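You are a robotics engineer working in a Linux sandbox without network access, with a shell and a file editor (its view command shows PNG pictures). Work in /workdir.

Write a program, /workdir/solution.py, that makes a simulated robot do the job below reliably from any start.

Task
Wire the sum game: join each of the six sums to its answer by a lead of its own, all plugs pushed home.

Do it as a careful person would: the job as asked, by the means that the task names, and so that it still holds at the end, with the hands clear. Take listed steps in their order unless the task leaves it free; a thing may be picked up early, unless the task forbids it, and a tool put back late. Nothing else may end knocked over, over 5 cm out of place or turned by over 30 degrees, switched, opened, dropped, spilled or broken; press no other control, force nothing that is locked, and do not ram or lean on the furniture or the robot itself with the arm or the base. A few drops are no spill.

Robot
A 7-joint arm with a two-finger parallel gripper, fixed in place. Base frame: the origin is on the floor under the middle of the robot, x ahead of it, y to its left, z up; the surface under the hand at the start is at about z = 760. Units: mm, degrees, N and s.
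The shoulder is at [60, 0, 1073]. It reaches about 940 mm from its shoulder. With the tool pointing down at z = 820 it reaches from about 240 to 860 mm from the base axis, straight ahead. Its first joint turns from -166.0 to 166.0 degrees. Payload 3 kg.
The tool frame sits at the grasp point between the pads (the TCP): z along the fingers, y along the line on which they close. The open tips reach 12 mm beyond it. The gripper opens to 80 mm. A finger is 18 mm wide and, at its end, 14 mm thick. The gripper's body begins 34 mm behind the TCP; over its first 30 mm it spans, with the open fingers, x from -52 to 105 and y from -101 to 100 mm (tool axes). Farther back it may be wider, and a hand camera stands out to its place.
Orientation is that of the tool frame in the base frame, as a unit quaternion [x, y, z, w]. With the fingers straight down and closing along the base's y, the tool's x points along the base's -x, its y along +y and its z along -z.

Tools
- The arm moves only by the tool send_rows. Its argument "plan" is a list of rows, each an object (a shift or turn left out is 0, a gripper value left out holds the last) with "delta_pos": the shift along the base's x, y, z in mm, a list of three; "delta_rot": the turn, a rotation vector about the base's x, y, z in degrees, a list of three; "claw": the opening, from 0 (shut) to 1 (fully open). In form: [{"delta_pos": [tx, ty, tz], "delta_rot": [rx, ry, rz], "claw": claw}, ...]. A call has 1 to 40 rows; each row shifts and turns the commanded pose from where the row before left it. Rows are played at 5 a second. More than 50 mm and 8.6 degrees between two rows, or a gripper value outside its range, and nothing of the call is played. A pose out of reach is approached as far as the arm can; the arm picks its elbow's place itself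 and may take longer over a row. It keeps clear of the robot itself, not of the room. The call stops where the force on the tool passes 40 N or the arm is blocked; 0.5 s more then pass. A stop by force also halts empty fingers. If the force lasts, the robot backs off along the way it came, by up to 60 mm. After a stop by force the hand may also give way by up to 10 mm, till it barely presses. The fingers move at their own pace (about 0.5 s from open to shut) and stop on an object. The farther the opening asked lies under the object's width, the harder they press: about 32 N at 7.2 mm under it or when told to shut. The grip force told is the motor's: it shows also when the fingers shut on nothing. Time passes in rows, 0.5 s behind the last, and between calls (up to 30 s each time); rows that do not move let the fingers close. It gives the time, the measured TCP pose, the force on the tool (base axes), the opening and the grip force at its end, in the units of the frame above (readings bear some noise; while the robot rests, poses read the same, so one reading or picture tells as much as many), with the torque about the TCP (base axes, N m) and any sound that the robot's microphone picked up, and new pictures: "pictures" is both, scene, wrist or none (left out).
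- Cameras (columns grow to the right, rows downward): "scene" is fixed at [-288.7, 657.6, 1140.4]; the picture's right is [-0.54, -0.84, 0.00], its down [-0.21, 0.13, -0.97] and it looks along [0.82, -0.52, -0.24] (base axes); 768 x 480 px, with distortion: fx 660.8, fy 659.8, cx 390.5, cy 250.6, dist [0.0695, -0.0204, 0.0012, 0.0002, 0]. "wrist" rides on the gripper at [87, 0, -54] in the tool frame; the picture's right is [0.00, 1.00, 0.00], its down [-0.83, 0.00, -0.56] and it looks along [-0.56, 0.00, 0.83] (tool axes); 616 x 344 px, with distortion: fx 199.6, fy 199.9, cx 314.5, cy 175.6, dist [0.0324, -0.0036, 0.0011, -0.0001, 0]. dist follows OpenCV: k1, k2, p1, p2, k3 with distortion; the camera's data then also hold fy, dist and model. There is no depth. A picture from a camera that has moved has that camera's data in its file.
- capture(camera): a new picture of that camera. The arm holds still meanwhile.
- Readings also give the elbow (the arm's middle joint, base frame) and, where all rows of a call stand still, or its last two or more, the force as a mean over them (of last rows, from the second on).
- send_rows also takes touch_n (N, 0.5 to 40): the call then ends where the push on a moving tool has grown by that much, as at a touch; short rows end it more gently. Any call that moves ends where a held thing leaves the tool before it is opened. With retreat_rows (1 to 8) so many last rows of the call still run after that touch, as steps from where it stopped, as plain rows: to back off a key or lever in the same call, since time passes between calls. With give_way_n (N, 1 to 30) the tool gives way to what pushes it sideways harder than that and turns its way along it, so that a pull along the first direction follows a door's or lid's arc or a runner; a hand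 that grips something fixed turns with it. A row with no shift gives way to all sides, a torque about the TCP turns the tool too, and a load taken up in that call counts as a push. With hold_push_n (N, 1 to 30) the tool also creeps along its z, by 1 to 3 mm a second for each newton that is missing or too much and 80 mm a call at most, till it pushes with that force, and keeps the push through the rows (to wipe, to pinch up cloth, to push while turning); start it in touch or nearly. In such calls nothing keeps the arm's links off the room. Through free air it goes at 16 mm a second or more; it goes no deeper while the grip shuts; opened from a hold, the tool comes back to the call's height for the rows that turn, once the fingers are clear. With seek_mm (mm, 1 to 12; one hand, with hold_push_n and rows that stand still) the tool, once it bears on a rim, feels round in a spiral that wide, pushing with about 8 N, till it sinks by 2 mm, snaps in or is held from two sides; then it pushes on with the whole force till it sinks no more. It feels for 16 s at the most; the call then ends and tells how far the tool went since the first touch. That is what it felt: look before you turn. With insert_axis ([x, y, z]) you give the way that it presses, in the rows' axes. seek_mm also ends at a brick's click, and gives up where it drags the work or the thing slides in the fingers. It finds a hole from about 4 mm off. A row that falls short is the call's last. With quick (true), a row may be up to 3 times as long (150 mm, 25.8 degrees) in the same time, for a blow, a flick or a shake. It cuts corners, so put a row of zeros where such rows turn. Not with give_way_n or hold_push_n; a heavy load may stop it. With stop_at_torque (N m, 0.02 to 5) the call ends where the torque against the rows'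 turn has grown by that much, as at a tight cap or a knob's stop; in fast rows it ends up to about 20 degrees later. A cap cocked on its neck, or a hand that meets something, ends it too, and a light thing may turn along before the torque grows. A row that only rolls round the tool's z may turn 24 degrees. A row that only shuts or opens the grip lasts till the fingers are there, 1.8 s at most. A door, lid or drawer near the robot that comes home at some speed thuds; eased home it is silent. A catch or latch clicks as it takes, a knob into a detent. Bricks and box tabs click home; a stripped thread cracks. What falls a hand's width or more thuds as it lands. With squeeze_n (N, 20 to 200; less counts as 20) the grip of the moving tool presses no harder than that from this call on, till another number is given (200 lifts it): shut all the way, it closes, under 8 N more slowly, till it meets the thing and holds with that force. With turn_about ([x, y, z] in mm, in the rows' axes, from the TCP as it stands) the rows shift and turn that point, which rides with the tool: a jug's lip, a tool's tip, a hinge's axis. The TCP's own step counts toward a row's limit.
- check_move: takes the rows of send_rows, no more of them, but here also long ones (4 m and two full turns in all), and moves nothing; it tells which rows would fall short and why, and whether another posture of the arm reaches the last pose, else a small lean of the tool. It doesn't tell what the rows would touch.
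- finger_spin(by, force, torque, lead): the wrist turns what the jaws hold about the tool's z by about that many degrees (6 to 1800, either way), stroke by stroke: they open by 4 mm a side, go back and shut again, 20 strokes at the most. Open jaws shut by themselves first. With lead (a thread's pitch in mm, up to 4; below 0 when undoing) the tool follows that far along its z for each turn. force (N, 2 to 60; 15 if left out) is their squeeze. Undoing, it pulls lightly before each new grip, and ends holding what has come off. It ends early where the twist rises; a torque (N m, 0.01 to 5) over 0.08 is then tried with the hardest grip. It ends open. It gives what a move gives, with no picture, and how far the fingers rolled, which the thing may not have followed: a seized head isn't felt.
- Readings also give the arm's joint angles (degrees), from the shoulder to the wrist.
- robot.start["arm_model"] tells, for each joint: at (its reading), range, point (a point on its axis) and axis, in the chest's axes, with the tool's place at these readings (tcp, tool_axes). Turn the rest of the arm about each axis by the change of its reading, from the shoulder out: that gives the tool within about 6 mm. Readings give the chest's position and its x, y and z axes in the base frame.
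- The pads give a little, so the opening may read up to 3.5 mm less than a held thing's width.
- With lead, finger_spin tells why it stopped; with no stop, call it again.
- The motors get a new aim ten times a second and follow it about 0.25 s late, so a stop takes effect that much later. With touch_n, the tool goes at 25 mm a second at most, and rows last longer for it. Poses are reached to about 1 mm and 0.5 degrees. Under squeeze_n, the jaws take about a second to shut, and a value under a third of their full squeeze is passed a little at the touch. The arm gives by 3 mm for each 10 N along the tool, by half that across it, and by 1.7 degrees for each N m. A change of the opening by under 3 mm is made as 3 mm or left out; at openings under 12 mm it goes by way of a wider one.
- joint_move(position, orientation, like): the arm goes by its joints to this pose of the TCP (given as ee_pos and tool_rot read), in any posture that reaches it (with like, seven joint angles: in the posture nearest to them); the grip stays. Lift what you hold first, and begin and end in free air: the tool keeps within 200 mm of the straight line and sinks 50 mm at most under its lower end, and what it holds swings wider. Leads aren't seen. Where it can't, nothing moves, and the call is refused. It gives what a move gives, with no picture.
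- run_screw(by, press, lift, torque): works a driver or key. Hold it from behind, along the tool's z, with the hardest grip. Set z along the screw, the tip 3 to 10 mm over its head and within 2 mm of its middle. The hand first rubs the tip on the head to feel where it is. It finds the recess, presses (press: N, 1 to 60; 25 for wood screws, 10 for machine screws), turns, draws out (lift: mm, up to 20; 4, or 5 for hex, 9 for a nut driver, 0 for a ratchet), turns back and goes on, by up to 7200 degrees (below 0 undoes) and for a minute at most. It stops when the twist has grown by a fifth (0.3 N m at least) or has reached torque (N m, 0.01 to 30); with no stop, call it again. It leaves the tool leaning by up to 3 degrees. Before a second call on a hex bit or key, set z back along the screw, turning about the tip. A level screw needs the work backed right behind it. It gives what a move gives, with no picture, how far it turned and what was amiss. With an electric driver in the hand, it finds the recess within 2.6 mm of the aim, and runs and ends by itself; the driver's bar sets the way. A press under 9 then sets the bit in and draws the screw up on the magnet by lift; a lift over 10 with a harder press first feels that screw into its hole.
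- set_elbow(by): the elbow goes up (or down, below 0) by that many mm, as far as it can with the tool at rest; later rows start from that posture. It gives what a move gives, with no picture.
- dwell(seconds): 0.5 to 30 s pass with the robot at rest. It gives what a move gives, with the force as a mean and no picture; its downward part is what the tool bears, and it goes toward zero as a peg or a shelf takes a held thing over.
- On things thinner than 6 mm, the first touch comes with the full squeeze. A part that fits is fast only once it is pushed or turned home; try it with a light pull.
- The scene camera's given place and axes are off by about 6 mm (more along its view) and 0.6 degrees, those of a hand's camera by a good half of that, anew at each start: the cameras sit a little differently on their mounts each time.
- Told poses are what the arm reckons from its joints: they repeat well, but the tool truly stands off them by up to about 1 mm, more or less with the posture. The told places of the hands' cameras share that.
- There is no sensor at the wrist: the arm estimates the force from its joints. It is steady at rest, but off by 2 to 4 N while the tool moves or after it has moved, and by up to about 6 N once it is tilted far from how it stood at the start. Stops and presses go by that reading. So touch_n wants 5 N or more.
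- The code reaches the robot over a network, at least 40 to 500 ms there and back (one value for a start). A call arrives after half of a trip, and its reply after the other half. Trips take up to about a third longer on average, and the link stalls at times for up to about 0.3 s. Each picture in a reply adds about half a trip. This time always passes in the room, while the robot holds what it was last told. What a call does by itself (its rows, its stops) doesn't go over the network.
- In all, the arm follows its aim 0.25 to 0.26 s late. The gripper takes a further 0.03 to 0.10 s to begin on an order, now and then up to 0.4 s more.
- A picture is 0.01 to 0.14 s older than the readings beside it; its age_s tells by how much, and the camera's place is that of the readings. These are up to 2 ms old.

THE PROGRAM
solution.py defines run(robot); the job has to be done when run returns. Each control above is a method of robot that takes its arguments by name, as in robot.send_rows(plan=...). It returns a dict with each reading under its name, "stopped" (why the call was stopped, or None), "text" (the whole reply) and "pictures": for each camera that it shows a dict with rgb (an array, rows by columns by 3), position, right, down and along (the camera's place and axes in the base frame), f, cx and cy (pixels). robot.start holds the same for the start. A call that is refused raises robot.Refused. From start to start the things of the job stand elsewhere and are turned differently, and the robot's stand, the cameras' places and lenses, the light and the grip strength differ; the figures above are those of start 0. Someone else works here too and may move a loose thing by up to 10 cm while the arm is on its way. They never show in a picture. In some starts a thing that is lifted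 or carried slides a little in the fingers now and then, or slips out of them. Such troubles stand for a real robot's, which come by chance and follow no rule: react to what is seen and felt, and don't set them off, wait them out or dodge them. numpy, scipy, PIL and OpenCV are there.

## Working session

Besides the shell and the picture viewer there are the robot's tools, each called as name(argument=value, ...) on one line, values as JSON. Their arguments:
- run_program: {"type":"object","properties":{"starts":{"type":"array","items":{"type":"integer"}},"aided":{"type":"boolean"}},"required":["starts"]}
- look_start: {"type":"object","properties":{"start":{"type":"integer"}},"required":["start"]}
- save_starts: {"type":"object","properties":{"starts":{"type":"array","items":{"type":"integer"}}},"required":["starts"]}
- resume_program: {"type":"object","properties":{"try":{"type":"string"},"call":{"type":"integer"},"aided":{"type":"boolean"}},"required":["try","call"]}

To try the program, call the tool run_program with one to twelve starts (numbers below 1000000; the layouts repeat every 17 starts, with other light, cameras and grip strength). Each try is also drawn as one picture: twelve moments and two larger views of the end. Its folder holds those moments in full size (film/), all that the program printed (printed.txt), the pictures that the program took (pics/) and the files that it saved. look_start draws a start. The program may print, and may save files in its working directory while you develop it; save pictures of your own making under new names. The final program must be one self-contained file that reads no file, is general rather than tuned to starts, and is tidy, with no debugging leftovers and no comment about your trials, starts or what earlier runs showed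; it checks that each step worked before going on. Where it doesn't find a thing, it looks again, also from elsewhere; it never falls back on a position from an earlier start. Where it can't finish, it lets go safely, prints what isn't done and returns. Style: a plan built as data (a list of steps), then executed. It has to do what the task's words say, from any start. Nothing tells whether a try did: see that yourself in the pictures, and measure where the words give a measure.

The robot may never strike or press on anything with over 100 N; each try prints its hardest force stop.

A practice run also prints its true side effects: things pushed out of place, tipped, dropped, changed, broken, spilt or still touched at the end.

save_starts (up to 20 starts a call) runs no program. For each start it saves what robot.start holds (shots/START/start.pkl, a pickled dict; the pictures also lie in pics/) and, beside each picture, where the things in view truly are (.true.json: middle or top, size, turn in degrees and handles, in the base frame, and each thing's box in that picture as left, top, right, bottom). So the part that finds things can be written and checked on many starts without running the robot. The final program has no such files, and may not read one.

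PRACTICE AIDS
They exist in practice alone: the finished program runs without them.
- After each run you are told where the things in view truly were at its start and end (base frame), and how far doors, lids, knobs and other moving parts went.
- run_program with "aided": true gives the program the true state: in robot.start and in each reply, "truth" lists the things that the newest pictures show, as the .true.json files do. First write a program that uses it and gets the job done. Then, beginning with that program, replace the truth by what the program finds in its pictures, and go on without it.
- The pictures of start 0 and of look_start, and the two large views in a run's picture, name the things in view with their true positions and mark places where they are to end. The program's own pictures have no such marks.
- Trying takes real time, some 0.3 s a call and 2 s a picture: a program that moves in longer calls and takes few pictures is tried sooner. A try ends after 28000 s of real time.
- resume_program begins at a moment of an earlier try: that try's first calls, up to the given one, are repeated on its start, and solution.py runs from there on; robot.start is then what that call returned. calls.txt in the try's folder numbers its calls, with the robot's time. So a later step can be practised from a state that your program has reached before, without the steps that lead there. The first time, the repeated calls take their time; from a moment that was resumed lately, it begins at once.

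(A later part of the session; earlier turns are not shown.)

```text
   #15 t19 n7 p[396.0, 414.2, 887.6] F[-2.3, 1.3, -0.2] w80.0 q[62, 14, -11, 131, 5, 35, 77]   
roll 81 True
   #16 pic v007
   #17 t22 n9 p[516.7, 320.9, 968.6] F[-1.5, 0.2, 0.6] w80.0 q[44, 23, -11, 100, 6, 82, 1]   
roll 4 True
   #18 pic v008
[ 4.6 -1.3 -2.4  0.  -0.3  0.1] Frame(origin=array([293.2, 505.7, 804.9]), heading=np.float64(44.84914696613685)) 0.1988446387633068
[ 4.6 -1.3 -2.4  0.1 -0.3  0.1] Frame(origin=array([293.2, 505.7, 804.9]), heading=np.float64(44.84974057038162)) 0.1969904285425986

start 8: the program ran to its end; ended at 24 s after 18 calls; force stops 0; side effects: none; picture: runs/011_start8/film.png
truly, at the start (base frame, mm): red lead middle [101.0, 688.0, 772.0]; red plug middle [158.0, 604.0, 775.0], turned 121.0 degrees; red plug middle [185.0, 631.0, 775.0], turned -143.0 degrees; blue lead middle [155.0, 741.0, 772.0]; blue plug middle [212.0, 658.0, 775.0], turned -160.0 degrees; blue plug middle [239.0, 685.0, 775.0], turned 152.0 degrees; green lead middle [209.0, 795.0, 772.0]; green plug middle [266.0, 712.0, 775.0], turned 57.0 degrees; green plug middle [292.0, 739.0, 775.0], turned -145.0 degrees; orange lead middle [546.0, 243.0, 772.0]; orange plug middle [463.0, 299.0, 775.0], turned -160.0 degrees; orange plug middle [490.0, 326.0, 775.0], turned 56.0 degrees; purple lead middle [600.0, 296.0, 772.0]; purple plug middle [517.0, 353.0, 775.0], turned -159.0 degrees; purple plug middle [543.0, 380.0, 775.0], turned 56.0 degrees; black lead middle [654.0, 350.0, 772.0]
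truly, at the end (base frame, mm): red lead middle [101.0, 688.0, 772.0]; red plug middle [158.0, 604.0, 775.0], turned 121.0 degrees; red plug middle [185.0, 631.0, 775.0], turned -143.0 degrees; blue lead middle [155.0, 741.0, 772.0]; blue plug middle [212.0, 658.0, 775.0], turned -160.0 degrees; blue plug middle [239.0, 685.0, 775.0], turned 152.0 degrees; green lead middle [209.0, 795.0, 772.0]; green plug middle [266.0, 712.0, 775.0], turned 57.0 degrees; green plug middle [292.0, 739.0, 775.0], turned -145.0 degrees; orange lead middle [546.0, 243.0, 772.0]; orange plug middle [463.0, 299.0, 775.0], turned -160.0 degrees; orange plug middle [490.0, 326.0, 775.0], turned 56.0 degrees; purple lead middle [600.0, 296.0, 772.0]; purple plug middle [517.0, 353.0, 775.0], turned -159.0 degrees; purple plug middle [543.0, 380.0, 775.0], turned 56.0 degrees; black lead middle [654.0, 350.0, 772.0]
   #1 t3 n9 p[405.9, 400.2, 1040.5] F[-3.2, -0.5, -0.8] w80.0 q[33, 11, 17, 107, -1, 83, 6]   
   #2 pic v000
Frame(origin=array([402. , 539.2, 805. ]), heading=44.0) 12
   #3 t8 n10 p[261.0, 677.5, 985.0] F[-1.8, 0.1, 1.2] w80.0 q[65, 64, 21, 30, -11, 110, 20]   
roll 17 False
   #4 pic v001
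   #5 t10 n10 p[308.9, 636.9, 887.3] F[-0.4, 0.7, 0.6] w80.0 q[46, 39, 26, 95, -21, 51, -49]   
roll -61 True
   #6 pic v002
   #7 t13 n8 p[351.3, 654.8, 881.2] F[-3.3, 0.9, 1.2] w80.0 q[65, 72, 9, 28, -14, 104, -12]   
roll -8 False
   #8 pic v003
   #9 t15 n5 p[377.8, 633.0, 879.0] F[-3.7, 0.0, 1.7] w80.0 q[62, 73, 7, 27, -9, 106, -5]   
roll 10 False
   #10 pic v004
   #11 t17 n4 p[409.5, 546.3, 987.9] F[-1.7, -1.2, -0.9] w80.0 q[48, 28, 11, 91, -3, 72, 14]   
roll 12 True
   #12 pic v005
   #13 t19 n5 p[519.5, 496.3, 880.7] F[-0.7, -1.4, -0.3] w80.0 q[39, 52, 6, 65, 8, 88, 28]   
roll 28 True
   #14 pic v006
   #15 t21 n7 p[500.9, 449.9, 887.5] F[-0.9, 0.3, 0.4] w80.0 q[52, 27, -6, 110, 5, 43, 73]   
roll 76 True
   #16 pic v007
   #17 t23 n9 p[620.4, 356.8, 969.8] F[-2.6, -0.1, 0.1] w80.0 q[31, 45, 2, 64, 0, 96, 3]   
roll 2 True
   #18 pic v008
[-1.2 -1.5  1.2 -0.2  0.5 -0.4] Frame(origin=array([399.3, 541.3, 805.4]), heading=np.float64(45.137973391003236)) 0.13319526138757876
[-1.2 -1.5  1.3 -0.2  0.5 -0.4] Frame(origin=array([399.3, 541.3, 805.4]), heading=np.float64(45.14119346917561)) 0.13386916927737552

start 9: the program ran to its end; ended at 24 s after 18 calls; force stops 0; side effects: none; picture: runs/011_start9/film.png
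truly, at the start (base frame, mm): red lead middle [508.0, 465.0, 772.0]; red plug middle [489.0, 366.0, 775.0], turned 76.0 degrees; red plug middle [527.0, 366.0, 775.0], turned 172.0 degrees; blue lead middle [584.0, 465.0, 772.0]; blue plug middle [565.0, 366.0, 775.0], turned 155.0 degrees; blue plug middle [603.0, 366.0, 775.0], turned 107.0 degrees; green lead middle [660.0, 465.0, 772.0]; green plug middle [641.0, 366.0, 775.0], turned 12.0 degrees; green plug middle [679.0, 366.0, 775.0], turned 170.0 degrees; orange lead middle [508.0, -165.0, 772.0]; orange plug middle [489.0, -66.0, 775.0], turned 155.0 degrees; orange plug middle [527.0, -66.0, 775.0], turned 11.0 degrees; purple lead middle [584.0, -165.0, 772.0]; purple plug middle [565.0, -66.0, 775.0], turned 156.0 degrees; purple plug middle [603.0, -66.0, 775.0], turned 11.0 degrees; black lead middle [660.0, -165.0, 772.0]
truly, at the end (base frame, mm): red lead middle [508.0, 465.0, 772.0]; red plug middle [489.0, 366.0, 775.0], turned 76.0 degrees; red plug middle [527.0, 366.0, 775.0], turned 172.0 degrees; blue lead middle [584.0, 465.0, 772.0]; blue plug middle [565.0, 366.0, 775.0], turned 155.0 degrees; blue plug middle [603.0, 366.0, 775.0], turned 107.0 degrees; green lead middle [660.0, 465.0, 772.0]; green plug middle [641.0, 366.0, 775.0], turned 12.0 degrees; green plug middle [679.0, 366.0, 775.0], turned 170.0 degrees; orange lead middle [508.0, -165.0, 772.0]; orange plug middle [489.0, -66.0, 775.0], turned 155.0 degrees; orange plug middle [527.0, -66.0, 775.0], turned 11.0 degrees; purple lead middle [584.0, -165.0, 772.0]; purple plug middle [565.0, -66.0, 775.0], turned 156.0 degrees; purple plug middle [603.0, -66.0, 775.0], turned 11.0 degrees; black lead middle [660.0,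 -165.0, 772.0]
   #1 t4 n15 p[569.4, -7.4, 1040.0] F[1.0, 0.2, -0.1] w80.1 q[27, 8, -29, 111, 4, 82, -3]   
   #2 pic v000
Frame(origin=array([614.4, 151.9, 805. ]), heading=0.0) 13
   #3 t9 n11 p[633.7, 416.5, 972.8] F[0.5, 0.5, -0.1] w80.1 q[36, 66, -9, 26, 16, 112, 19]   
roll 20 False
   #4 pic v001
   #5 t12 n10 p[614.1, 288.4, 886.6] F[-1.2, -0.7, 0.2] w80.1 q[24, 26, 4, 111, -3, 43, -56]   
roll -58 True
   #6 pic v002
   #7 t14 n8 p[665.5, 269.9, 881.4] F[1.8, -0.3, 0.6] w80.1 q[29, 53, -7, 64, 2, 92, -7]   
roll -5 True
   #8 pic v003
   #9 t16 n4 p[676.4, 154.3, 873.7] F[2.4, -0.2, 1.0] w80.1 q[21, 48, -12, 74, 14, 89, 6]   
roll 12 True
   #10 pic v004
   #11 t17 n3 p[623.2, 153.9, 987.8] F[1.4, 0.6, -0.1] w80.1 q[29, 17, -15, 108, 8, 66, 10]   
roll 14 True
   #12 pic v005
   #13 t19 n5 p[666.8, 39.1, 881.5] F[-0.3, 0.5, 2.5] w80.1 q[14, 39, -17, 90, 24, 80, 17]   
roll 29 True
   #14 pic v006
   #15 t22 n7 p[620.5, 20.9, 887.5] F[0.3, -1.4, -0.2] w80.1 q[35, 21, -33, 125, 18, 39, 64]   
roll 77 True
   #16 pic v007
   #17 t24 n9 p[638.5, -130.3, 969.5] F[2.6, -0.4, 0.0] w80.1 q[8, 31, -26, 90, 12, 87, -6]   
roll 2 True
   #18 pic v008
[ 1.2  0.2 10.8 -0.2 -0.   0.1] Frame(origin=array([615. , 149.9, 804.9]), heading=np.float64(0.07135427324774284)) 0.18666781883674022
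[ 1.2  0.2 10.8 -0.2 -0.   0.1] Frame(origin=array([615. , 149.9, 804.9]), heading=np.float64(0.07390852594449772)) 0.18395384872666684

start 13: the program ran to its end; ended at 22 s after 18 calls; force stops 0; side effects: none; picture: runs/011_start13/film.png
truly, at the start (base frame, mm): red lead middle [101.0, 688.0, 772.0]; red plug middle [158.0, 604.0, 775.0], turned 121.0 degrees; red plug middle [185.0, 631.0, 775.0], turned -143.0 degrees; blue lead middle [155.0, 741.0, 772.0]; blue plug middle [212.0, 658.0, 775.0], turned -160.0 degrees; blue plug middle [239.0, 685.0, 775.0], turned 152.0 degrees; green lead middle [209.0, 795.0, 772.0]; green plug middle [266.0, 712.0, 775.0], turned 57.0 degrees; green plug middle [292.0, 739.0, 775.0], turned -145.0 degrees; orange lead middle [546.0, 243.0, 772.0]; orange plug middle [463.0, 299.0, 775.0], turned -160.0 degrees; orange plug middle [490.0, 326.0, 775.0], turned 56.0 degrees; purple lead middle [600.0, 296.0, 772.0]; purple plug middle [517.0, 353.0, 775.0], turned -159.0 degrees; purple plug middle [543.0, 380.0, 775.0], turned 56.0 degrees; black lead middle [654.0, 350.0, 772.0]
truly, at the end (base frame, mm): red lead middle [101.0, 688.0, 772.0]; red plug middle [158.0, 604.0, 775.0], turned 121.0 degrees; red plug middle [185.0, 631.0, 775.0], turned -143.0 degrees; blue lead middle [155.0, 741.0, 772.0]; blue plug middle [212.0, 658.0, 775.0], turned -160.0 degrees; blue plug middle [239.0, 685.0, 775.0], turned 152.0 degrees; green lead middle [209.0, 795.0, 772.0]; green plug middle [266.0, 712.0, 775.0], turned 57.0 degrees; green plug middle [292.0, 739.0, 775.0], turned -145.0 degrees; orange lead middle [546.0, 243.0, 772.0]; orange plug middle [463.0, 299.0, 775.0],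 turned -160.0 degrees; orange plug middle [490.0, 326.0, 775.0], turned 56.0 degrees; purple lead middle [600.0, 296.0, 772.0]; purple plug middle [517.0, 353.0, 775.0], turned -159.0 degrees; purple plug middle [543.0, 380.0, 775.0], turned 56.0 degrees; black lead middle [654.0, 350.0, 772.0]
   #1 t3 n8 p[339.7, 457.2, 1039.7] F[-1.2, -0.8, 0.4] w80.0 q[55, 12, 3, 106, 1, 83, 4]   
   #2 pic v000
Frame(origin=array([403.1, 542. , 805. ]), heading=44.0) 13
   #3 t6 n8 p[248.8, 680.4, 987.1] F[-1.8, -0.4, -1.1] w80.0 q[70, 63, 9, 30, -1, 110, 17]   
roll 16 False
   #4 pic v001
   #5 t9 n10 p[309.1, 637.8, 887.9] F[-0.4, 0.2, -0.1] w80.0 q[54, 37, 17, 95, -13, 50, -54]   
roll -62 True
   #6 pic v002
   #7 t11 n8 p[351.4, 656.4, 881.7] F[-2.1, 0.6, 1.4] w80.0 q[67, 72, 4, 27, -9, 104, -14]   
roll -8 False
   #8 pic v003
   #9 t12 n5 p[379.6, 633.6, 879.2] F[-1.4, 0.0, 0.9] w80.0 q[64, 73, 2, 27, -5, 106, -7]   
roll 10 False
   #10 pic v004
   #11 t15 n4 p[409.0, 549.2, 988.0] F[-0.1, -0.6, -0.6] w80.0 q[64, 28, -9, 89, 6, 73, 8]   
roll 12 True
   #12 pic v005
   #13 t17 n5 p[522.0, 497.2, 880.4] F[-0.1, 0.0, -1.2] w80.0 q[49, 54, -10, 62, 20, 90, 22]   
roll 28 True
   #14 pic v006
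   #15 t20 n7 p[501.9, 450.7, 887.8] F[0.1, 0.1, -0.4] w80.0 q[69, 30, -26, 108, 18, 45, 64]   
roll 75 True
   #16 pic v007
   #17 t22 n9 p[622.2, 358.7, 969.2] F[-0.3, 1.8, -0.9] w80.0 q[41, 47, -15, 62, 10, 97, -3]   
roll 2 True
   #18 pic v008
[ 2.3 -2.7  5.  -0.2  0.   0.1] Frame(origin=array([399.7, 540.7, 804.8]), heading=np.float64(44.9485664141806)) 0.21559627689583724
[ 2.3 -2.7  5.  -0.2  0.   0.1] Frame(origin=array([399.7, 540.7, 804.8]), heading=np.float64(44.945564588064066)) 0.21224150744597886

start 14: the program ran to its end; ended at 24 s after 18 calls; force stops 0; side effects: none; picture: runs/011_start14/film.png
truly, at the start (base frame, mm): red lead middle [-5.0, 652.0, 772.0]; red plug middle [52.0, 569.0, 775.0], turned 121.0 degrees; red plug middle [79.0, 596.0, 775.0], turned -143.0 degrees; blue lead middle [49.0, 706.0, 772.0]; blue plug middle [106.0, 623.0, 775.0], turned -160.0 degrees; blue plug middle [133.0, 650.0, 775.0], turned 152.0 degrees; green lead middle [102.0, 760.0, 772.0]; green plug middle [159.0, 676.0, 775.0], turned 57.0 degrees; green plug middle [186.0, 703.0, 775.0], turned -145.0 degrees; orange lead middle [440.0, 207.0, 772.0]; orange plug middle [357.0, 264.0, 775.0], turned -160.0 degrees; orange plug middle [384.0, 291.0, 775.0], turned 56.0 degrees; purple lead middle [494.0, 261.0, 772.0]; purple plug middle [411.0, 318.0, 775.0], turned -159.0 degrees; purple plug middle [437.0, 345.0, 775.0], turned 56.0 degrees; black lead middle [548.0, 315.0, 772.0]
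truly, at the end (base frame, mm): red lead middle [-5.0, 652.0, 772.0]; red plug middle [52.0, 569.0, 775.0], turned 121.0 degrees; red plug middle [79.0, 596.0, 775.0], turned -143.0 degrees; blue lead middle [49.0, 706.0, 772.0]; blue plug middle [106.0, 623.0, 775.0], turned -160.0 degrees; blue plug middle [133.0, 650.0, 775.0], turned 152.0 degrees; green lead middle [102.0, 760.0, 772.0]; green plug middle [159.0, 676.0, 775.0], turned 57.0 degrees; green plug middle [186.0, 703.0, 775.0], turned -145.0 degrees; orange lead middle [440.0, 207.0, 772.0]; orange plug middle [357.0, 264.0, 775.0], turned -160.0 degrees; orange plug middle [384.0, 291.0, 775.0], turned 56.0 degrees; purple lead middle [494.0, 261.0, 772.0]; purple plug middle [411.0, 318.0, 775.0], turned -159.0 degrees; purple plug middle [437.0, 345.0, 775.0], turned 56.0 degrees; black lead middle [548.0, 315.0, 772.0]
   #1 t3 n8 p[287.6, 492.0, 1040.5] F[0.2, -1.2, 1.8] w80.0 q[60, 13, 5, 104, 1, 83, 5]   
   #2 pic v000
Frame(origin=array([296.9, 509.1, 805. ]), heading=44.0) 13
   #3 t7 n7 p[125.4, 707.9, 974.0] F[0.8, 0.0, 1.4] w80.0 q[78, 65, 11, 29, 0, 109, 25]   
roll 23 False
   #4 pic v001
   #5 t10 n10 p[202.8, 604.0, 887.8] F[0.5, 0.0, 2.6] w80.0 q[60, 27, 18, 111, -11, 43, -47]   
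roll -54 True
   #6 pic v002
   #7 t13 n8 p[252.1, 625.9, 881.4] F[1.0, -0.9, 1.4] w80.0 q[69, 51, 6, 67, -5, 91, 0]   
roll -2 True
   #8 pic v003
   #9 t14 n4 p[340.9, 552.0, 873.9] F[-0.6, 1.0, 1.5] w80.0 q[60, 44, 0, 80, 7, 85, 13]   
roll 15 True
   #10 pic v004
   #11 t16 n3 p[303.7, 513.9, 987.8] F[0.6, 0.3, 0.0] w80.0 q[63, 14, 1, 112, 3, 64, 17]   
roll 18 True
   #12 pic v005
   #13 t18 n5 p[416.5, 464.2, 881.0] F[0.4, 0.2, 2.3] w80.0 q[51, 33, -4, 98, 17, 74, 24]   
roll 32 True
   #14 pic v006
   #15 t21 n7 p[395.9, 418.8, 887.7] F[0.4, -0.2, 1.6] w80.0 q[68, 15, -17, 130, 7, 36, 76]   
roll 81 True
   #16 pic v007
   #17 t24 n9 p[516.6, 324.9, 968.9] F[1.2, 0.8, 2.2] w80.0 q[46, 24, -13, 100, 6, 82, 0]   
roll 4 True
   #18 pic v008
[ 3.6 -2.9  0.2  0.1 -0.2  0.1] Frame(origin=array([293.2, 505.9, 804.7]), heading=np.float64(45.049791674367285)) 0.11163833159073852
[ 3.6 -2.9  0.2  0.1 -0.2  0.1] Frame(origin=array([293.2, 505.9, 804.7]), heading=np.float64(45.05332324942031)) 0.11130809182596475

start 16: the program ran to its end; ended at 22 s after 18 calls; force stops 0; side effects: none; picture: runs/011_start16/film.png
truly, at the start (base frame, mm): red lead middle [101.0, 688.0, 772.0]; red plug middle [158.0, 604.0, 775.0], turned 121.0 degrees; red plug middle [185.0, 631.0, 775.0], turned -143.0 degrees; blue lead middle [155.0, 741.0, 772.0]; blue plug middle [212.0, 658.0, 775.0], turned -160.0 degrees; blue plug middle [239.0, 685.0, 775.0], turned 152.0 degrees; green lead middle [209.0, 795.0, 772.0]; green plug middle [266.0, 712.0, 775.0], turned 57.0 degrees; green plug middle [292.0, 739.0, 775.0], turned -145.0 degrees; orange lead middle [546.0, 243.0, 772.0]; orange plug middle [463.0, 299.0, 775.0], turned -160.0 degrees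; orange plug middle [490.0, 326.0, 775.0], turned 56.0 degrees; purple lead middle [600.0, 296.0, 772.0]; purple plug middle [517.0, 353.0, 775.0], turned -159.0 degrees; purple plug middle [543.0, 380.0, 775.0], turned 56.0 degrees; black lead middle [654.0, 350.0, 772.0]
truly, at the end (base frame, mm): red lead middle [101.0, 688.0, 772.0]; red plug middle [158.0, 604.0, 775.0], turned 121.0 degrees; red plug middle [185.0, 631.0, 775.0], turned -143.0 degrees; blue lead middle [155.0, 741.0, 772.0]; blue plug middle [212.0, 658.0, 775.0], turned -160.0 degrees; blue plug middle [239.0, 685.0, 775.0], turned 152.0 degrees; green lead middle [209.0, 795.0, 772.0]; green plug middle [266.0, 712.0, 775.0], turned 57.0 degrees; green plug middle [292.0, 739.0, 775.0], turned -145.0 degrees; orange lead middle [546.0, 243.0, 772.0]; orange plug middle [463.0, 299.0, 775.0], turned -160.0 degrees; orange plug middle [490.0, 326.0, 775.0], turned 56.0 degrees; purple lead middle [600.0, 296.0, 772.0]; purple plug middle [517.0, 353.0, 775.0], turned -159.0 degrees; purple plug middle [543.0, 380.0, 775.0], turned 56.0 degrees; black lead middle [654.0, 350.0, 772.0]
   #1 t3 n8 p[341.3, 458.2, 1039.6] F[-1.1, -0.8, 0.6] w79.9 q[68, 12, -10, 105, 4, 83, 3]   
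   #2 pic v000
Frame(origin=array([404.4, 530.9, 805. ]), heading=44.0) 13
   #3 t7 n8 p[248.3, 681.0, 985.5] F[-1.9, 0.4, 0.3] w79.9 q[74, 66, -4, 24, 10, 113, 15]   
roll 16 False
   #4 pic v001
   #5 t10 n10 p[309.3, 630.6, 888.2] F[-2.7, -0.4, 0.3] w79.9 q[65, 34, 4, 97, -3, 48, -60]   
roll -62 True
   #6 pic v002
   #7 t12 n8 p[355.1, 649.3, 882.1] F[-1.6, 1.6, 0.9] w79.9 q[69, 73, -7, 26, 0, 105, -14]   
roll -8 False
   #8 pic v003
   #9 t14 n5 p[447.9, 575.8, 874.1] F[0.0, 0.3, 0.7] w79.9 q[54, 71, 3, 31, 2, 107, 10]   
roll 10 True
   #10 pic v004
   #11 t16 n3 p[410.4, 540.7, 987.8] F[-0.7, -1.3, 0.9] w79.9 q[52, 27, 5, 92, 0, 71, 12]   
roll 11 True
   #12 pic v005
   #13 t17 n5 p[522.5, 490.6, 881.4] F[-1.5, 0.2, 1.8] w79.9 q[42, 52, 2, 65, 11, 88, 25]   
roll 28 True
   #14 pic v006
   #15 t19 n7 p[501.7, 443.5, 886.8] F[-0.4, 1.0, -0.6] w79.9 q[56, 27, -11, 110, 7, 43, 71]   
roll 75 True
   #16 pic v007
   #17 t22 n9 p[623.1, 350.3, 968.3] F[-2.0, 0.1, 0.4] w79.9 q[33, 45, -2, 64, 2, 96, 1]   
roll 2 True
   #18 pic v008
[ 3.3  1.3 -0.3 -0.   0.4  0.3] Frame(origin=array([400.2, 539.8, 804.4]), heading=np.float64(44.55697704148517)) 0.3032898778260823
[ 3.4  1.3 -0.3 -0.   0.4  0.3] Frame(origin=array([400.2, 539.8, 804.4]), heading=np.float64(44.561178816434875)) 0.30319385527375986
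```

```bash
cd /workdir; ls; ls src dev runs; cat src/a_core.py
```

```text
dev
pics
runs
shots
solution.py
src
start0
v
dev:
cal0.py
e1.py
e10.py
e2.py
e3.py
e4.py
e5.py
e6.py
e7.py
e8.py
e9.py
hooks.py
lib0.py
sweep.py
t_spot.py
tile.py
vis.py

runs:
002_start0
003_start0
004_start0
005_start0
006_start0
007_start0
008_start0
009_start0
010_start0
011_start1
011_start13
011_start14
011_start16
011_start2
011_start3
011_start4
011_start5
011_start6
011_start7
011_start8
011_start9

src:
a_core.py
b_box.py
"""Wire the sum game: read the sums, then join each one to its answer by a lead.

A plug lies flat but has to go in upright. It is taken by its rear with the hand
leaning, stood up in the fingers by stroking its pin along an end wall of the box,
felt into its socket and pressed home on its shoulder. Units: mm, degrees, N.
"""
import itertools
from dataclasses import dataclass, field

import cv2
import numpy as np
from scipy import ndimage
from scipy.optimize import least_squares
from scipy.spatial.transform import Rotation

UP = np.array([0.0, 0.0, 1.0])
TABLE_Z = 760.0

# The box, in its own frame: x towards the sums, y along the rows to the left.
BOX_HALF = np.array([74.0, 153.0])
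BOX_HEIGHT = 35.5
SUMS, ANSWERS = range(6), range(6, 13)
SOCKETS = np.array([(22.0, 49.0 * (2.5 - i)) for i in range(6)]
                   + [(-22.0, 42.0 * (3 - i)) for i in range(7)])
LABELS = SOCKETS + [(30.0 if i in SUMS else -31.0, 0.0) for i in range(13)]
DISC_RADIUS = 8.0

# A lead: pin, body and strain relief of each plug, and the cord between them.
PIN, BODY, RELIEF, BODY_RADIUS = 14.0, 25.0, 10.0, 6.0
CORD = 330.0

# The hand, in the tool frame.
FINGERTIP, PAD_HALF = 12.0, 9.0
WRIST_BACK, WRIST_REACH = 210.0, 790.0
SHOULDER = np.array([60.0, 0.0, 1073.0])
FULL_OPENING = 80.0


class Trouble(Exception):
    """A step did not work out; it may be tried again."""


def unit(vector):
    vector = np.asarray(vector, float)
    return vector / np.linalg.norm(vector)


def level(heading):
    """The horizontal unit vector of a heading."""
    return np.array([np.cos(np.radians(heading)), np.sin(np.radians(heading)), 0.0])


def heading_of(vector):
    return float(np.degrees(np.arctan2(vector[1], vector[0])))


def wrap(angle):
    return (angle + 180.0) % 360.0 - 180.0


def tool_axes(heading, tilt):
    """Tool axes with the camera towards a heading; a positive tilt lifts the camera side."""
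    ahead, sin, cos = level(heading), np.sin(np.radians(tilt)), np.cos(np.radians(tilt))
    x, z = ahead * cos + UP * sin, ahead * sin - UP * cos
    return np.column_stack([x, np.cross(z, x), z])


@dataclass
class Pose:
    """A place of the TCP, with the heading of the camera side and the hand's tilt."""
    position: np.ndarray
    heading: float
    tilt: float = 0.0

    @property
    def axes(self):
        return tool_axes(self.heading, self.tilt)

    @property
    def wrist(self):
        return self.position - WRIST_BACK * self.axes[:, 2]

    @property
    def roll(self):
        """About what the last joint reads in this pose."""
        return wrap(heading_of(self.wrist - SHOULDER) + 225.0 - self.heading) - 45.0

    @property
    def unwound_heading(self):
        """The heading, counted in such a way that turning to it stays within the last joint's range."""
        return heading_of(self.wrist - SHOULDER) + 180.0 - self.roll

    def shifted(self, shift):
        return Pose(self.position + shift, self.heading, self.tilt)


@dataclass
class Frame:
    """A level frame: its origin and the heading of its x axis."""
    origin: np.ndarray
    heading: float

    @property
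    def axes(self):
        return np.array([level(self.heading), level(self.heading + 90.0)])

    def world(self, xy, height=0.0):
        return self.origin + np.asarray(xy, float) @ self.axes + height * UP

    def local(self, point):
        return (np.asarray(point, float) - self.origin) @ self.axes.T

    def lifted(self, height):
        return Frame(self.origin + height * UP, self.heading)


def fit_frame(local, world):
    """The level frame that best carries points of its own onto world points."""
    a, b = local - local.mean(0), (world - world.mean(0))[:, :2]
    heading = np.degrees(np.arctan2(np.sum(a[:, 0] * b[:, 1] - a[:, 1] * b[:, 0]), np.sum(a * b)))
    turned = Frame(np.zeros(3), heading)
    return Frame(world.mean(0) - turned.world(local.mean(0)), heading)


class View:
    """A wrist picture with its camera. `mount` corrects the told camera pose: a shift and a turn."""

    def __init__(self, picture, reading, mount):
        self.picture = picture
        self.rgb = picture["rgb"]
        self.tcp = np.array(reading["ee_pos"], float)
        self.tool = Rotation.from_quat(reading["tool_rot"]).as_matrix()
        self.opening = reading["grip_width"]
        self.remount(mount)

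    def remount(self, mount):
        told = np.column_stack([self.picture[axis] for axis in ("right", "down", "along")])
        self.position = np.asarray(self.picture["position"], float) + told @ mount[:3]
        self.axes = told @ Rotation.from_rotvec(np.radians(mount[3:6])).as_matrix()

    def project(self, points):
        """Pixels of world points; far outside the picture for points out of view."""
        x, y, z = np.moveaxis((np.asarray(points, float) - self.position) @ self.axes, -1, 0)
        z = np.maximum(z, 0.3 * np.hypot(x, y) + 1e-6)
        x, y = x / z, y / z
        k1, k2, p1, p2, k3 = self.picture["dist"]
        r2 = x * x + y * y
        bend = np.minimum(r2, 4.0)
        gain = 1 + bend * (k1 + bend * (k2 + bend * k3))
        u = x * gain + 2 * p1 * x * y + p2 * (r2 + 2 * x * x)
        v = y * gain + p1 * (r2 + 2 * y * y) + 2 * p2 * x * y
        return np.stack([self.picture["cx"] + self.picture["f"] * u,
                         self.picture["cy"] + self.picture["fy"] * v], -1)

    def from_tool(self, points):
        return self.tcp + np.asarray(points, float) @ self.tool.T

    def clear(self):
        """1 where the picture is not covered by the fingers."""
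        mask = np.ones(self.rgb.shape[:2], np.float32)
        gap = self.opening / 2
        tip = list(itertools.product((-11, 11), (gap - 1, gap + 17), (-10, 14)))
        root = list(itertools.product((-12, 14), (gap + 8, gap + 36), (-36, -22)))
        for side, part in itertools.product((-1, 1), (tip, tip[::2] + root)):
            corners = self.project(self.from_tool(np.array(part) * (1, side, 1)))
            cv2.fillConvexPoly(mask, cv2.convexHull(corners.astype(np.int32)), 0.0)
        return mask

    def sample(self, image, points):
        """An image's values at a grid of world points; 0 out of view."""
        pixels = self.project(points).astype(np.float32)
        return cv2.remap(image.astype(np.float32), pixels[..., 0], pixels[..., 1], cv2.INTER_LINEAR)


class Sheet:
    """A grid of points on a level frame, laid out like a map: x up, y to the left."""

    def __init__(self, frame, half, step, centre=(0.0, 0.0)):
        self.frame, self.step = frame, step
        count = np.round(np.asarray(half, float) / step).astype(int)
        self.corner = np.asarray(centre, float) + count * step
        self.shape = tuple(2 * count + 1)
        self.xy = self.local(np.stack(np.indices(self.shape), -1))
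        self.points = frame.world(self.xy)

    def local(self, cells):
        return self.corner - np.asarray(cells, float) * self.step

    def cells(self, xy):
        return (self.corner - np.asarray(xy, float)) / self.step


class Arm:
    """Moves the hand through poses and keeps the latest readings."""

    def __init__(self, robot):
        self.robot = robot
        self.reading = robot.start
        self.aim = self.pose
        self.mount = np.zeros(6)

    @property
    def position(self):
        return np.array(self.reading["ee_pos"], float)

    @property
    def axes(self):
        return Rotation.from_quat(self.reading["tool_rot"]).as_matrix()

    @property
    def pose(self):
        x, y, z = self.axes.T
        return Pose(self.position, heading_of(np.cross(UP, y)) + 0.0, float(np.degrees(np.arctan2(x[2], -z[2]))))

    @property
    def opening(self):
        return self.reading["grip_width"]

    def rows(self, poses, step):
        """Rows that lead through the poses, at most `step` mm each."""
        rows, last, axes = [], self.aim, self.aim.axes
        if Rotation.from_matrix(axes @ self.axes.T).magnitude() > np.radians(2.0):
            axes = self.axes
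        for pose in poses:
            shift = pose.position - last.position
            turn, lean = pose.unwound_heading - last.unwound_heading, pose.tilt - last.tilt
            count = int(np.ceil(max(np.linalg.norm(shift) / step, np.hypot(turn, lean) / 8.0, 1e-6)))
            for part in np.arange(1, count + 1) / count:
                following = tool_axes(last.heading + part * turn, last.tilt + part * lean)
                rotation = np.degrees(Rotation.from_matrix(following @ axes.T).as_rotvec())
                rotation *= min(1.0, 8.5 / (np.linalg.norm(rotation) + 1e-9))
                rows.append({"delta_pos": (shift / count).tolist(), "delta_rot": rotation.tolist()})
                axes = Rotation.from_rotvec(np.radians(rotation)).as_matrix() @ axes
            last = pose
        return rows

    def move(self, *poses, step=35.0, opening=None, pressing=False, **options):
        """Goes through the poses; True if it was not stopped on the way."""
        rows = self.rows(poses, step)
        if opening is not None:
            rows[0]["claw"] = opening / FULL_OPENING
        for first in range(0, len(rows), 40):
            self.reading = self.robot.send_rows(plan=rows[first:first + 40], **options)
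            if self.reading["stopped"]:
                self.aim = self.pose
                return False
        error = self.position - poses[-1].position
        if pressing:
            self.aim = poses[-1]
        elif np.linalg.norm(error) > 4.0:
            self.aim = self.pose
            return False
        else:
            self.aim = poses[-1].shifted(0.5 * error)
        return True

    def grip(self, opening, **options):
        self.reading = self.robot.send_rows(plan=[{"claw": opening / FULL_OPENING}, {}], **options)
        if self.reading["stopped"]:
            self.aim = self.pose

    def route(self, goal, height):
        """Poses that lead to a goal by way of a height; wide turns are made with the hand upright."""
        start = self.aim
        first = start.shifted(UP * max(height - start.position[2], 0.0))
        last = goal.shifted(UP * max(height - goal.position[2], 0.0))
        poses = [first]
        if abs(goal.unwound_heading - start.unwound_heading) > 60.0:
            way = last.position - first.position
            poses += [Pose(first.position + 0.2 * way, start.heading, min(start.tilt, 10.0)),
                      Pose(first.position + 0.8 * way, goal.heading, min(goal.tilt, 10.0))]
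        return poses + [last, goal]

    def reaches(self, *poses):
        rows = self.rows(poses, 50.0)
        while len(rows) > 40:
            rows = [merged(rows[i:i + 2]) for i in range(0, len(rows), 2)]
        return not self.robot.check_move(plan=rows)["would fall short"]

    def look(self):
        picture = self.robot.capture(camera="wrist")["pictures"]["wrist"]
        return View(picture, self.reading, self.mount)


def merged(rows):
    """One long row that does what several rows do."""
    turn = Rotation.identity()
    for row in rows:
        turn = Rotation.from_rotvec(np.radians(row["delta_rot"])) * turn
    return {"delta_pos": np.sum([row["delta_pos"] for row in rows], 0).tolist(),
            "delta_rot": np.degrees(turn.as_rotvec()).tolist()}


def viewpoint(target, heading, distance, tilt=25.0):
    """The pose whose camera looks at a point from a distance, well clear of the fingers."""
    axes = tool_axes(heading, tilt)
    in_tool = np.array([87.0, 0.0, -54.0]) + distance * unit([-0.42, 0.0, 0.91])
    return Pose(np.asarray(target, float) - axes @ in_tool, heading, tilt)
```

```bash
cd /workdir; cat src/b_box.py; cat dev/hooks.py; cat dev/e10.py
```

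```text
# ---------------------------------------------------------------- seeing the box

def spot_box(view, top_z):
    """A rough frame of the box's top from its yellow and blue halves, or None."""
    red, green, blue = np.moveaxis(view.rgb.astype(np.float32), -1, 0)
    yellow = 3 * (np.minimum(red, green) - blue) / (red + green + blue + 30)
    under = np.append(view.position[:2], top_z)
    sheet = Sheet(Frame(under, 0.0), (520, 520), 4.0)
    seen = view.sample(yellow * view.clear(), sheet.points)
    pattern = Sheet(Frame(np.zeros(3), 0.0), (200, 200), 4.0)
    best, found = 0.45, None
    for heading in range(0, 360, 4):
        x, y = np.moveaxis(Frame(np.zeros(3), heading).local(pattern.points), -1, 0)
        inside = (abs(x) < BOX_HALF[0]) & (abs(y) < BOX_HALF[1])
        around = (x > -BOX_HALF[0] - 30) & (x < BOX_HALF[0]) & (abs(y) < BOX_HALF[1] + 30)
        shape = np.where(inside, np.where(x > 0, 0.8, -0.35), 0.0)
        shape = np.where(around, shape - shape[around].mean(), 0.0).astype(np.float32)
        area = (around / around.sum()).astype(np.float32)
        spread = cv2.filter2D(seen ** 2, -1, area) - cv2.filter2D(seen, -1, area) ** 2
        score = cv2.filter2D(seen, -1, shape / around.sum()) / shape[around].std() / np.sqrt(spread + 0.02)
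        cell = np.unravel_index(score.argmax(), score.shape)
        if score[cell] > best:
            best, found = score[cell], Frame(sheet.points[cell], float(heading))
    return found


def ink(view, sheet):
    """How much darker than its surroundings each point of a sheet is, and where it is in view."""
    valid = view.sample(view.clear(), sheet.points) > 0.99
    light = view.sample(view.rgb.max(-1), sheet.points)
    size = int(22 / sheet.step) | 1
    paper = cv2.morphologyEx(cv2.GaussianBlur(light, (0, 0), 1 / sheet.step), cv2.MORPH_CLOSE,
                             np.ones((size, size), np.uint8))
    return np.where(valid, np.clip(1 - light / (paper + 1), 0, 1), 0).astype(np.float32), valid


def fit_disc(view, centre):
    """The middle of the dark socket disc near a point, from its rim; None if too little of it shows."""
    light, clear = view.rgb.max(-1), view.clear()
    spokes = np.array([level(angle) for angle in range(0, 360, 9)])
    radii = np.arange(4.5, 11.5, 0.125)
    for _ in range(3):
        points = centre + spokes[:, None] * radii[:, None]
        profile = ndimage.gaussian_filter1d(view.sample(light, points), 3, axis=1)
        rise = np.gradient(profile, axis=1)
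        radius = radii[rise.argmax(1)]
        good = ((profile[:, -1] > 1.5 * profile.min(1)) & (view.sample(clear, points).min(1) > 0.99)
                & (radius > radii[0]) & (radius < radii[-1]))
        if good.sum() < 22:
            return None
        rim = spokes[good, :2] * radius[good, None]
        fit = least_squares(lambda c: np.append(np.linalg.norm(rim - c[:2], axis=1) - c[2],
                                                0.5 * (c[2] - DISC_RADIUS)),
                            (0, 0, DISC_RADIUS), loss="cauchy", f_scale=0.25)
        centre = centre + np.append(fit.x[:2], 0.0)
    return centre if np.sum(abs(fit.fun[:-1]) < 0.5) >= 22 and abs(fit.x[2] - DISC_RADIUS) < 1.2 else None


def find_discs(view, box, reach=16.0):
    """The middles of the socket discs that show near where `box` has them, by socket."""
    sheet = Sheet(box, BOX_HALF + 10, 1.0)
    dark, _ = ink(view, sheet)
    radius = np.hypot(*np.mgrid[-12:13, -12:13])
    ring, halo = (radius > 3.5) & (radius < 7.5), (radius > 9) & (radius < 12)
    score = cv2.filter2D(dark, -1, (ring / ring.sum() - halo / halo.sum()).astype(np.float32))
    found = {}
    for index, socket in enumerate(SOCKETS):
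        near = np.where(np.linalg.norm(sheet.xy - socket, axis=-1) < reach, score, 0)
        if near.max() > 0.22:
            centre = fit_disc(view, sheet.points[np.unravel_index(near.argmax(), near.shape)])
            if centre is not None:
                found[index] = centre
    return found


def calibrate(views, box):
    """The camera's mount, the box's frame and the pixel error that remains, from the discs in several views."""
    sightings = []
    for view in views:
        discs = find_discs(view, box)
        if len(discs) >= 4:
            sightings.append((view, SOCKETS[list(discs)], view.project(list(discs.values()))))
    if len(sightings) < len(views) - 2:
        raise Trouble("the sockets do not show well enough")

    def errors(x):
        frame = Frame(x[6:9], x[9])
        for view, _, _ in sightings:
            view.remount(x[:6])
        misses = [(view.project(frame.world(sockets)) - pixels).ravel() for view, sockets, pixels in sightings]
        return np.concatenate(misses + [x[:3] / 10, x[3:6] / 1.5])

    fit = least_squares(errors, np.r_[np.zeros(6), box.origin, box.heading], loss="soft_l1", f_scale=0.5)
    for view in views:
        view.remount(fit.x[:6])
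    return fit.x[:6], Frame(fit.x[6:9], fit.x[9]), float(np.sqrt(np.mean(fit.fun ** 2)))


# ---- practice only
import pickle, time as _time
np.set_printoptions(precision=1, suppress=True, linewidth=170)
class Spy:
    def __init__(s, robot):
        s.r = robot; s.start = robot.start; s.Refused = robot.Refused; s.n = 0; s.last = robot.start; s.calls = 0; s.truth = None
    def send_rows(s, **k):
        L = s.last = s.r.send_rows(**k); s.calls += 1
        o = {a: b for a, b in k.items() if a != 'plan'}
        print(f"   #{s.calls} t{L['time_s']:.0f} n{len(k['plan'])} p{L['ee_pos']} F{L['contact_force']} w{L['grip_width']} q{[round(q) for q in L['joint angles']]} {o or ''} {(L['stopped'] or '')[:70]} {L.get('sound') or ''}")
        return L
    def check_move(s, **k):
        L = s.r.check_move(**k); s.calls += 1
        if L['would fall short']: print('   check', L['text'][:200].replace('\n', ' '))
        return L
    def capture(s, **k):
        L = s.r.capture(**k); s.calls += 1; s.truth = L.get('truth')
        c = dict(L['pictures'][k['camera']]); c['rgb'] = cv2.imencode('.png', c['rgb'])[1]
        pickle.dump(dict(cam=c, reading={a: s.last[a] for a in ('ee_pos', 'tool_rot', 'grip_width')}, truth=s.truth, mount=getattr(s, 'arm', None) and s.arm.mount), open(f'v{s.n:03d}.pkl', 'wb'))
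        print(f'   #{s.calls} pic v{s.n:03d}'); s.n += 1
        return L
    def __getattr__(s, n):
        s.calls += 1
        return getattr(s.r, n)
def run(robot):
    robot=Spy(robot); arm=Arm(robot); robot.arm=arm
    top=TABLE_Z+45
    g=spot_box(View(robot.start['pictures']['wrist'],robot.start,arm.mount),top)
    az=heading_of(g.origin if g else arm.position)
    for d in (0,-35,35):
        arm.move(Pose(level(az+d)*570+UP*1040,az+d+180,20))
        v=arm.look(); box=spot_box(v,top)
        if box:
            D=find_discs(v,box); print(box,len(D))
            if len(D)>=8: break
    box=fit_frame(SOCKETS[list(D)],np.array(list(D.values())))
    views=[]
    for xy,turn,dist,tilt in (((-30,270),15,250,25),((0,110),85,150,0),((0,85),30,165,28),((0,0),0,160,30),((0,0),0,260,10),((0,-85),-30,165,28),((0,-110),-75,150,0),((-30,-270),-15,250,25)):
        p=viewpoint(box.world(xy),box.heading+180+turn,dist,tilt)
        ok=arm.move(p,step=45); print('roll',round(p.roll),ok); views.append(arm.look())
    mount,box,err=calibrate(views[1:7],box); print(mount,box,err)
    mount,box,err=calibrate(views[1:7],box); print(mount,box,err)
```

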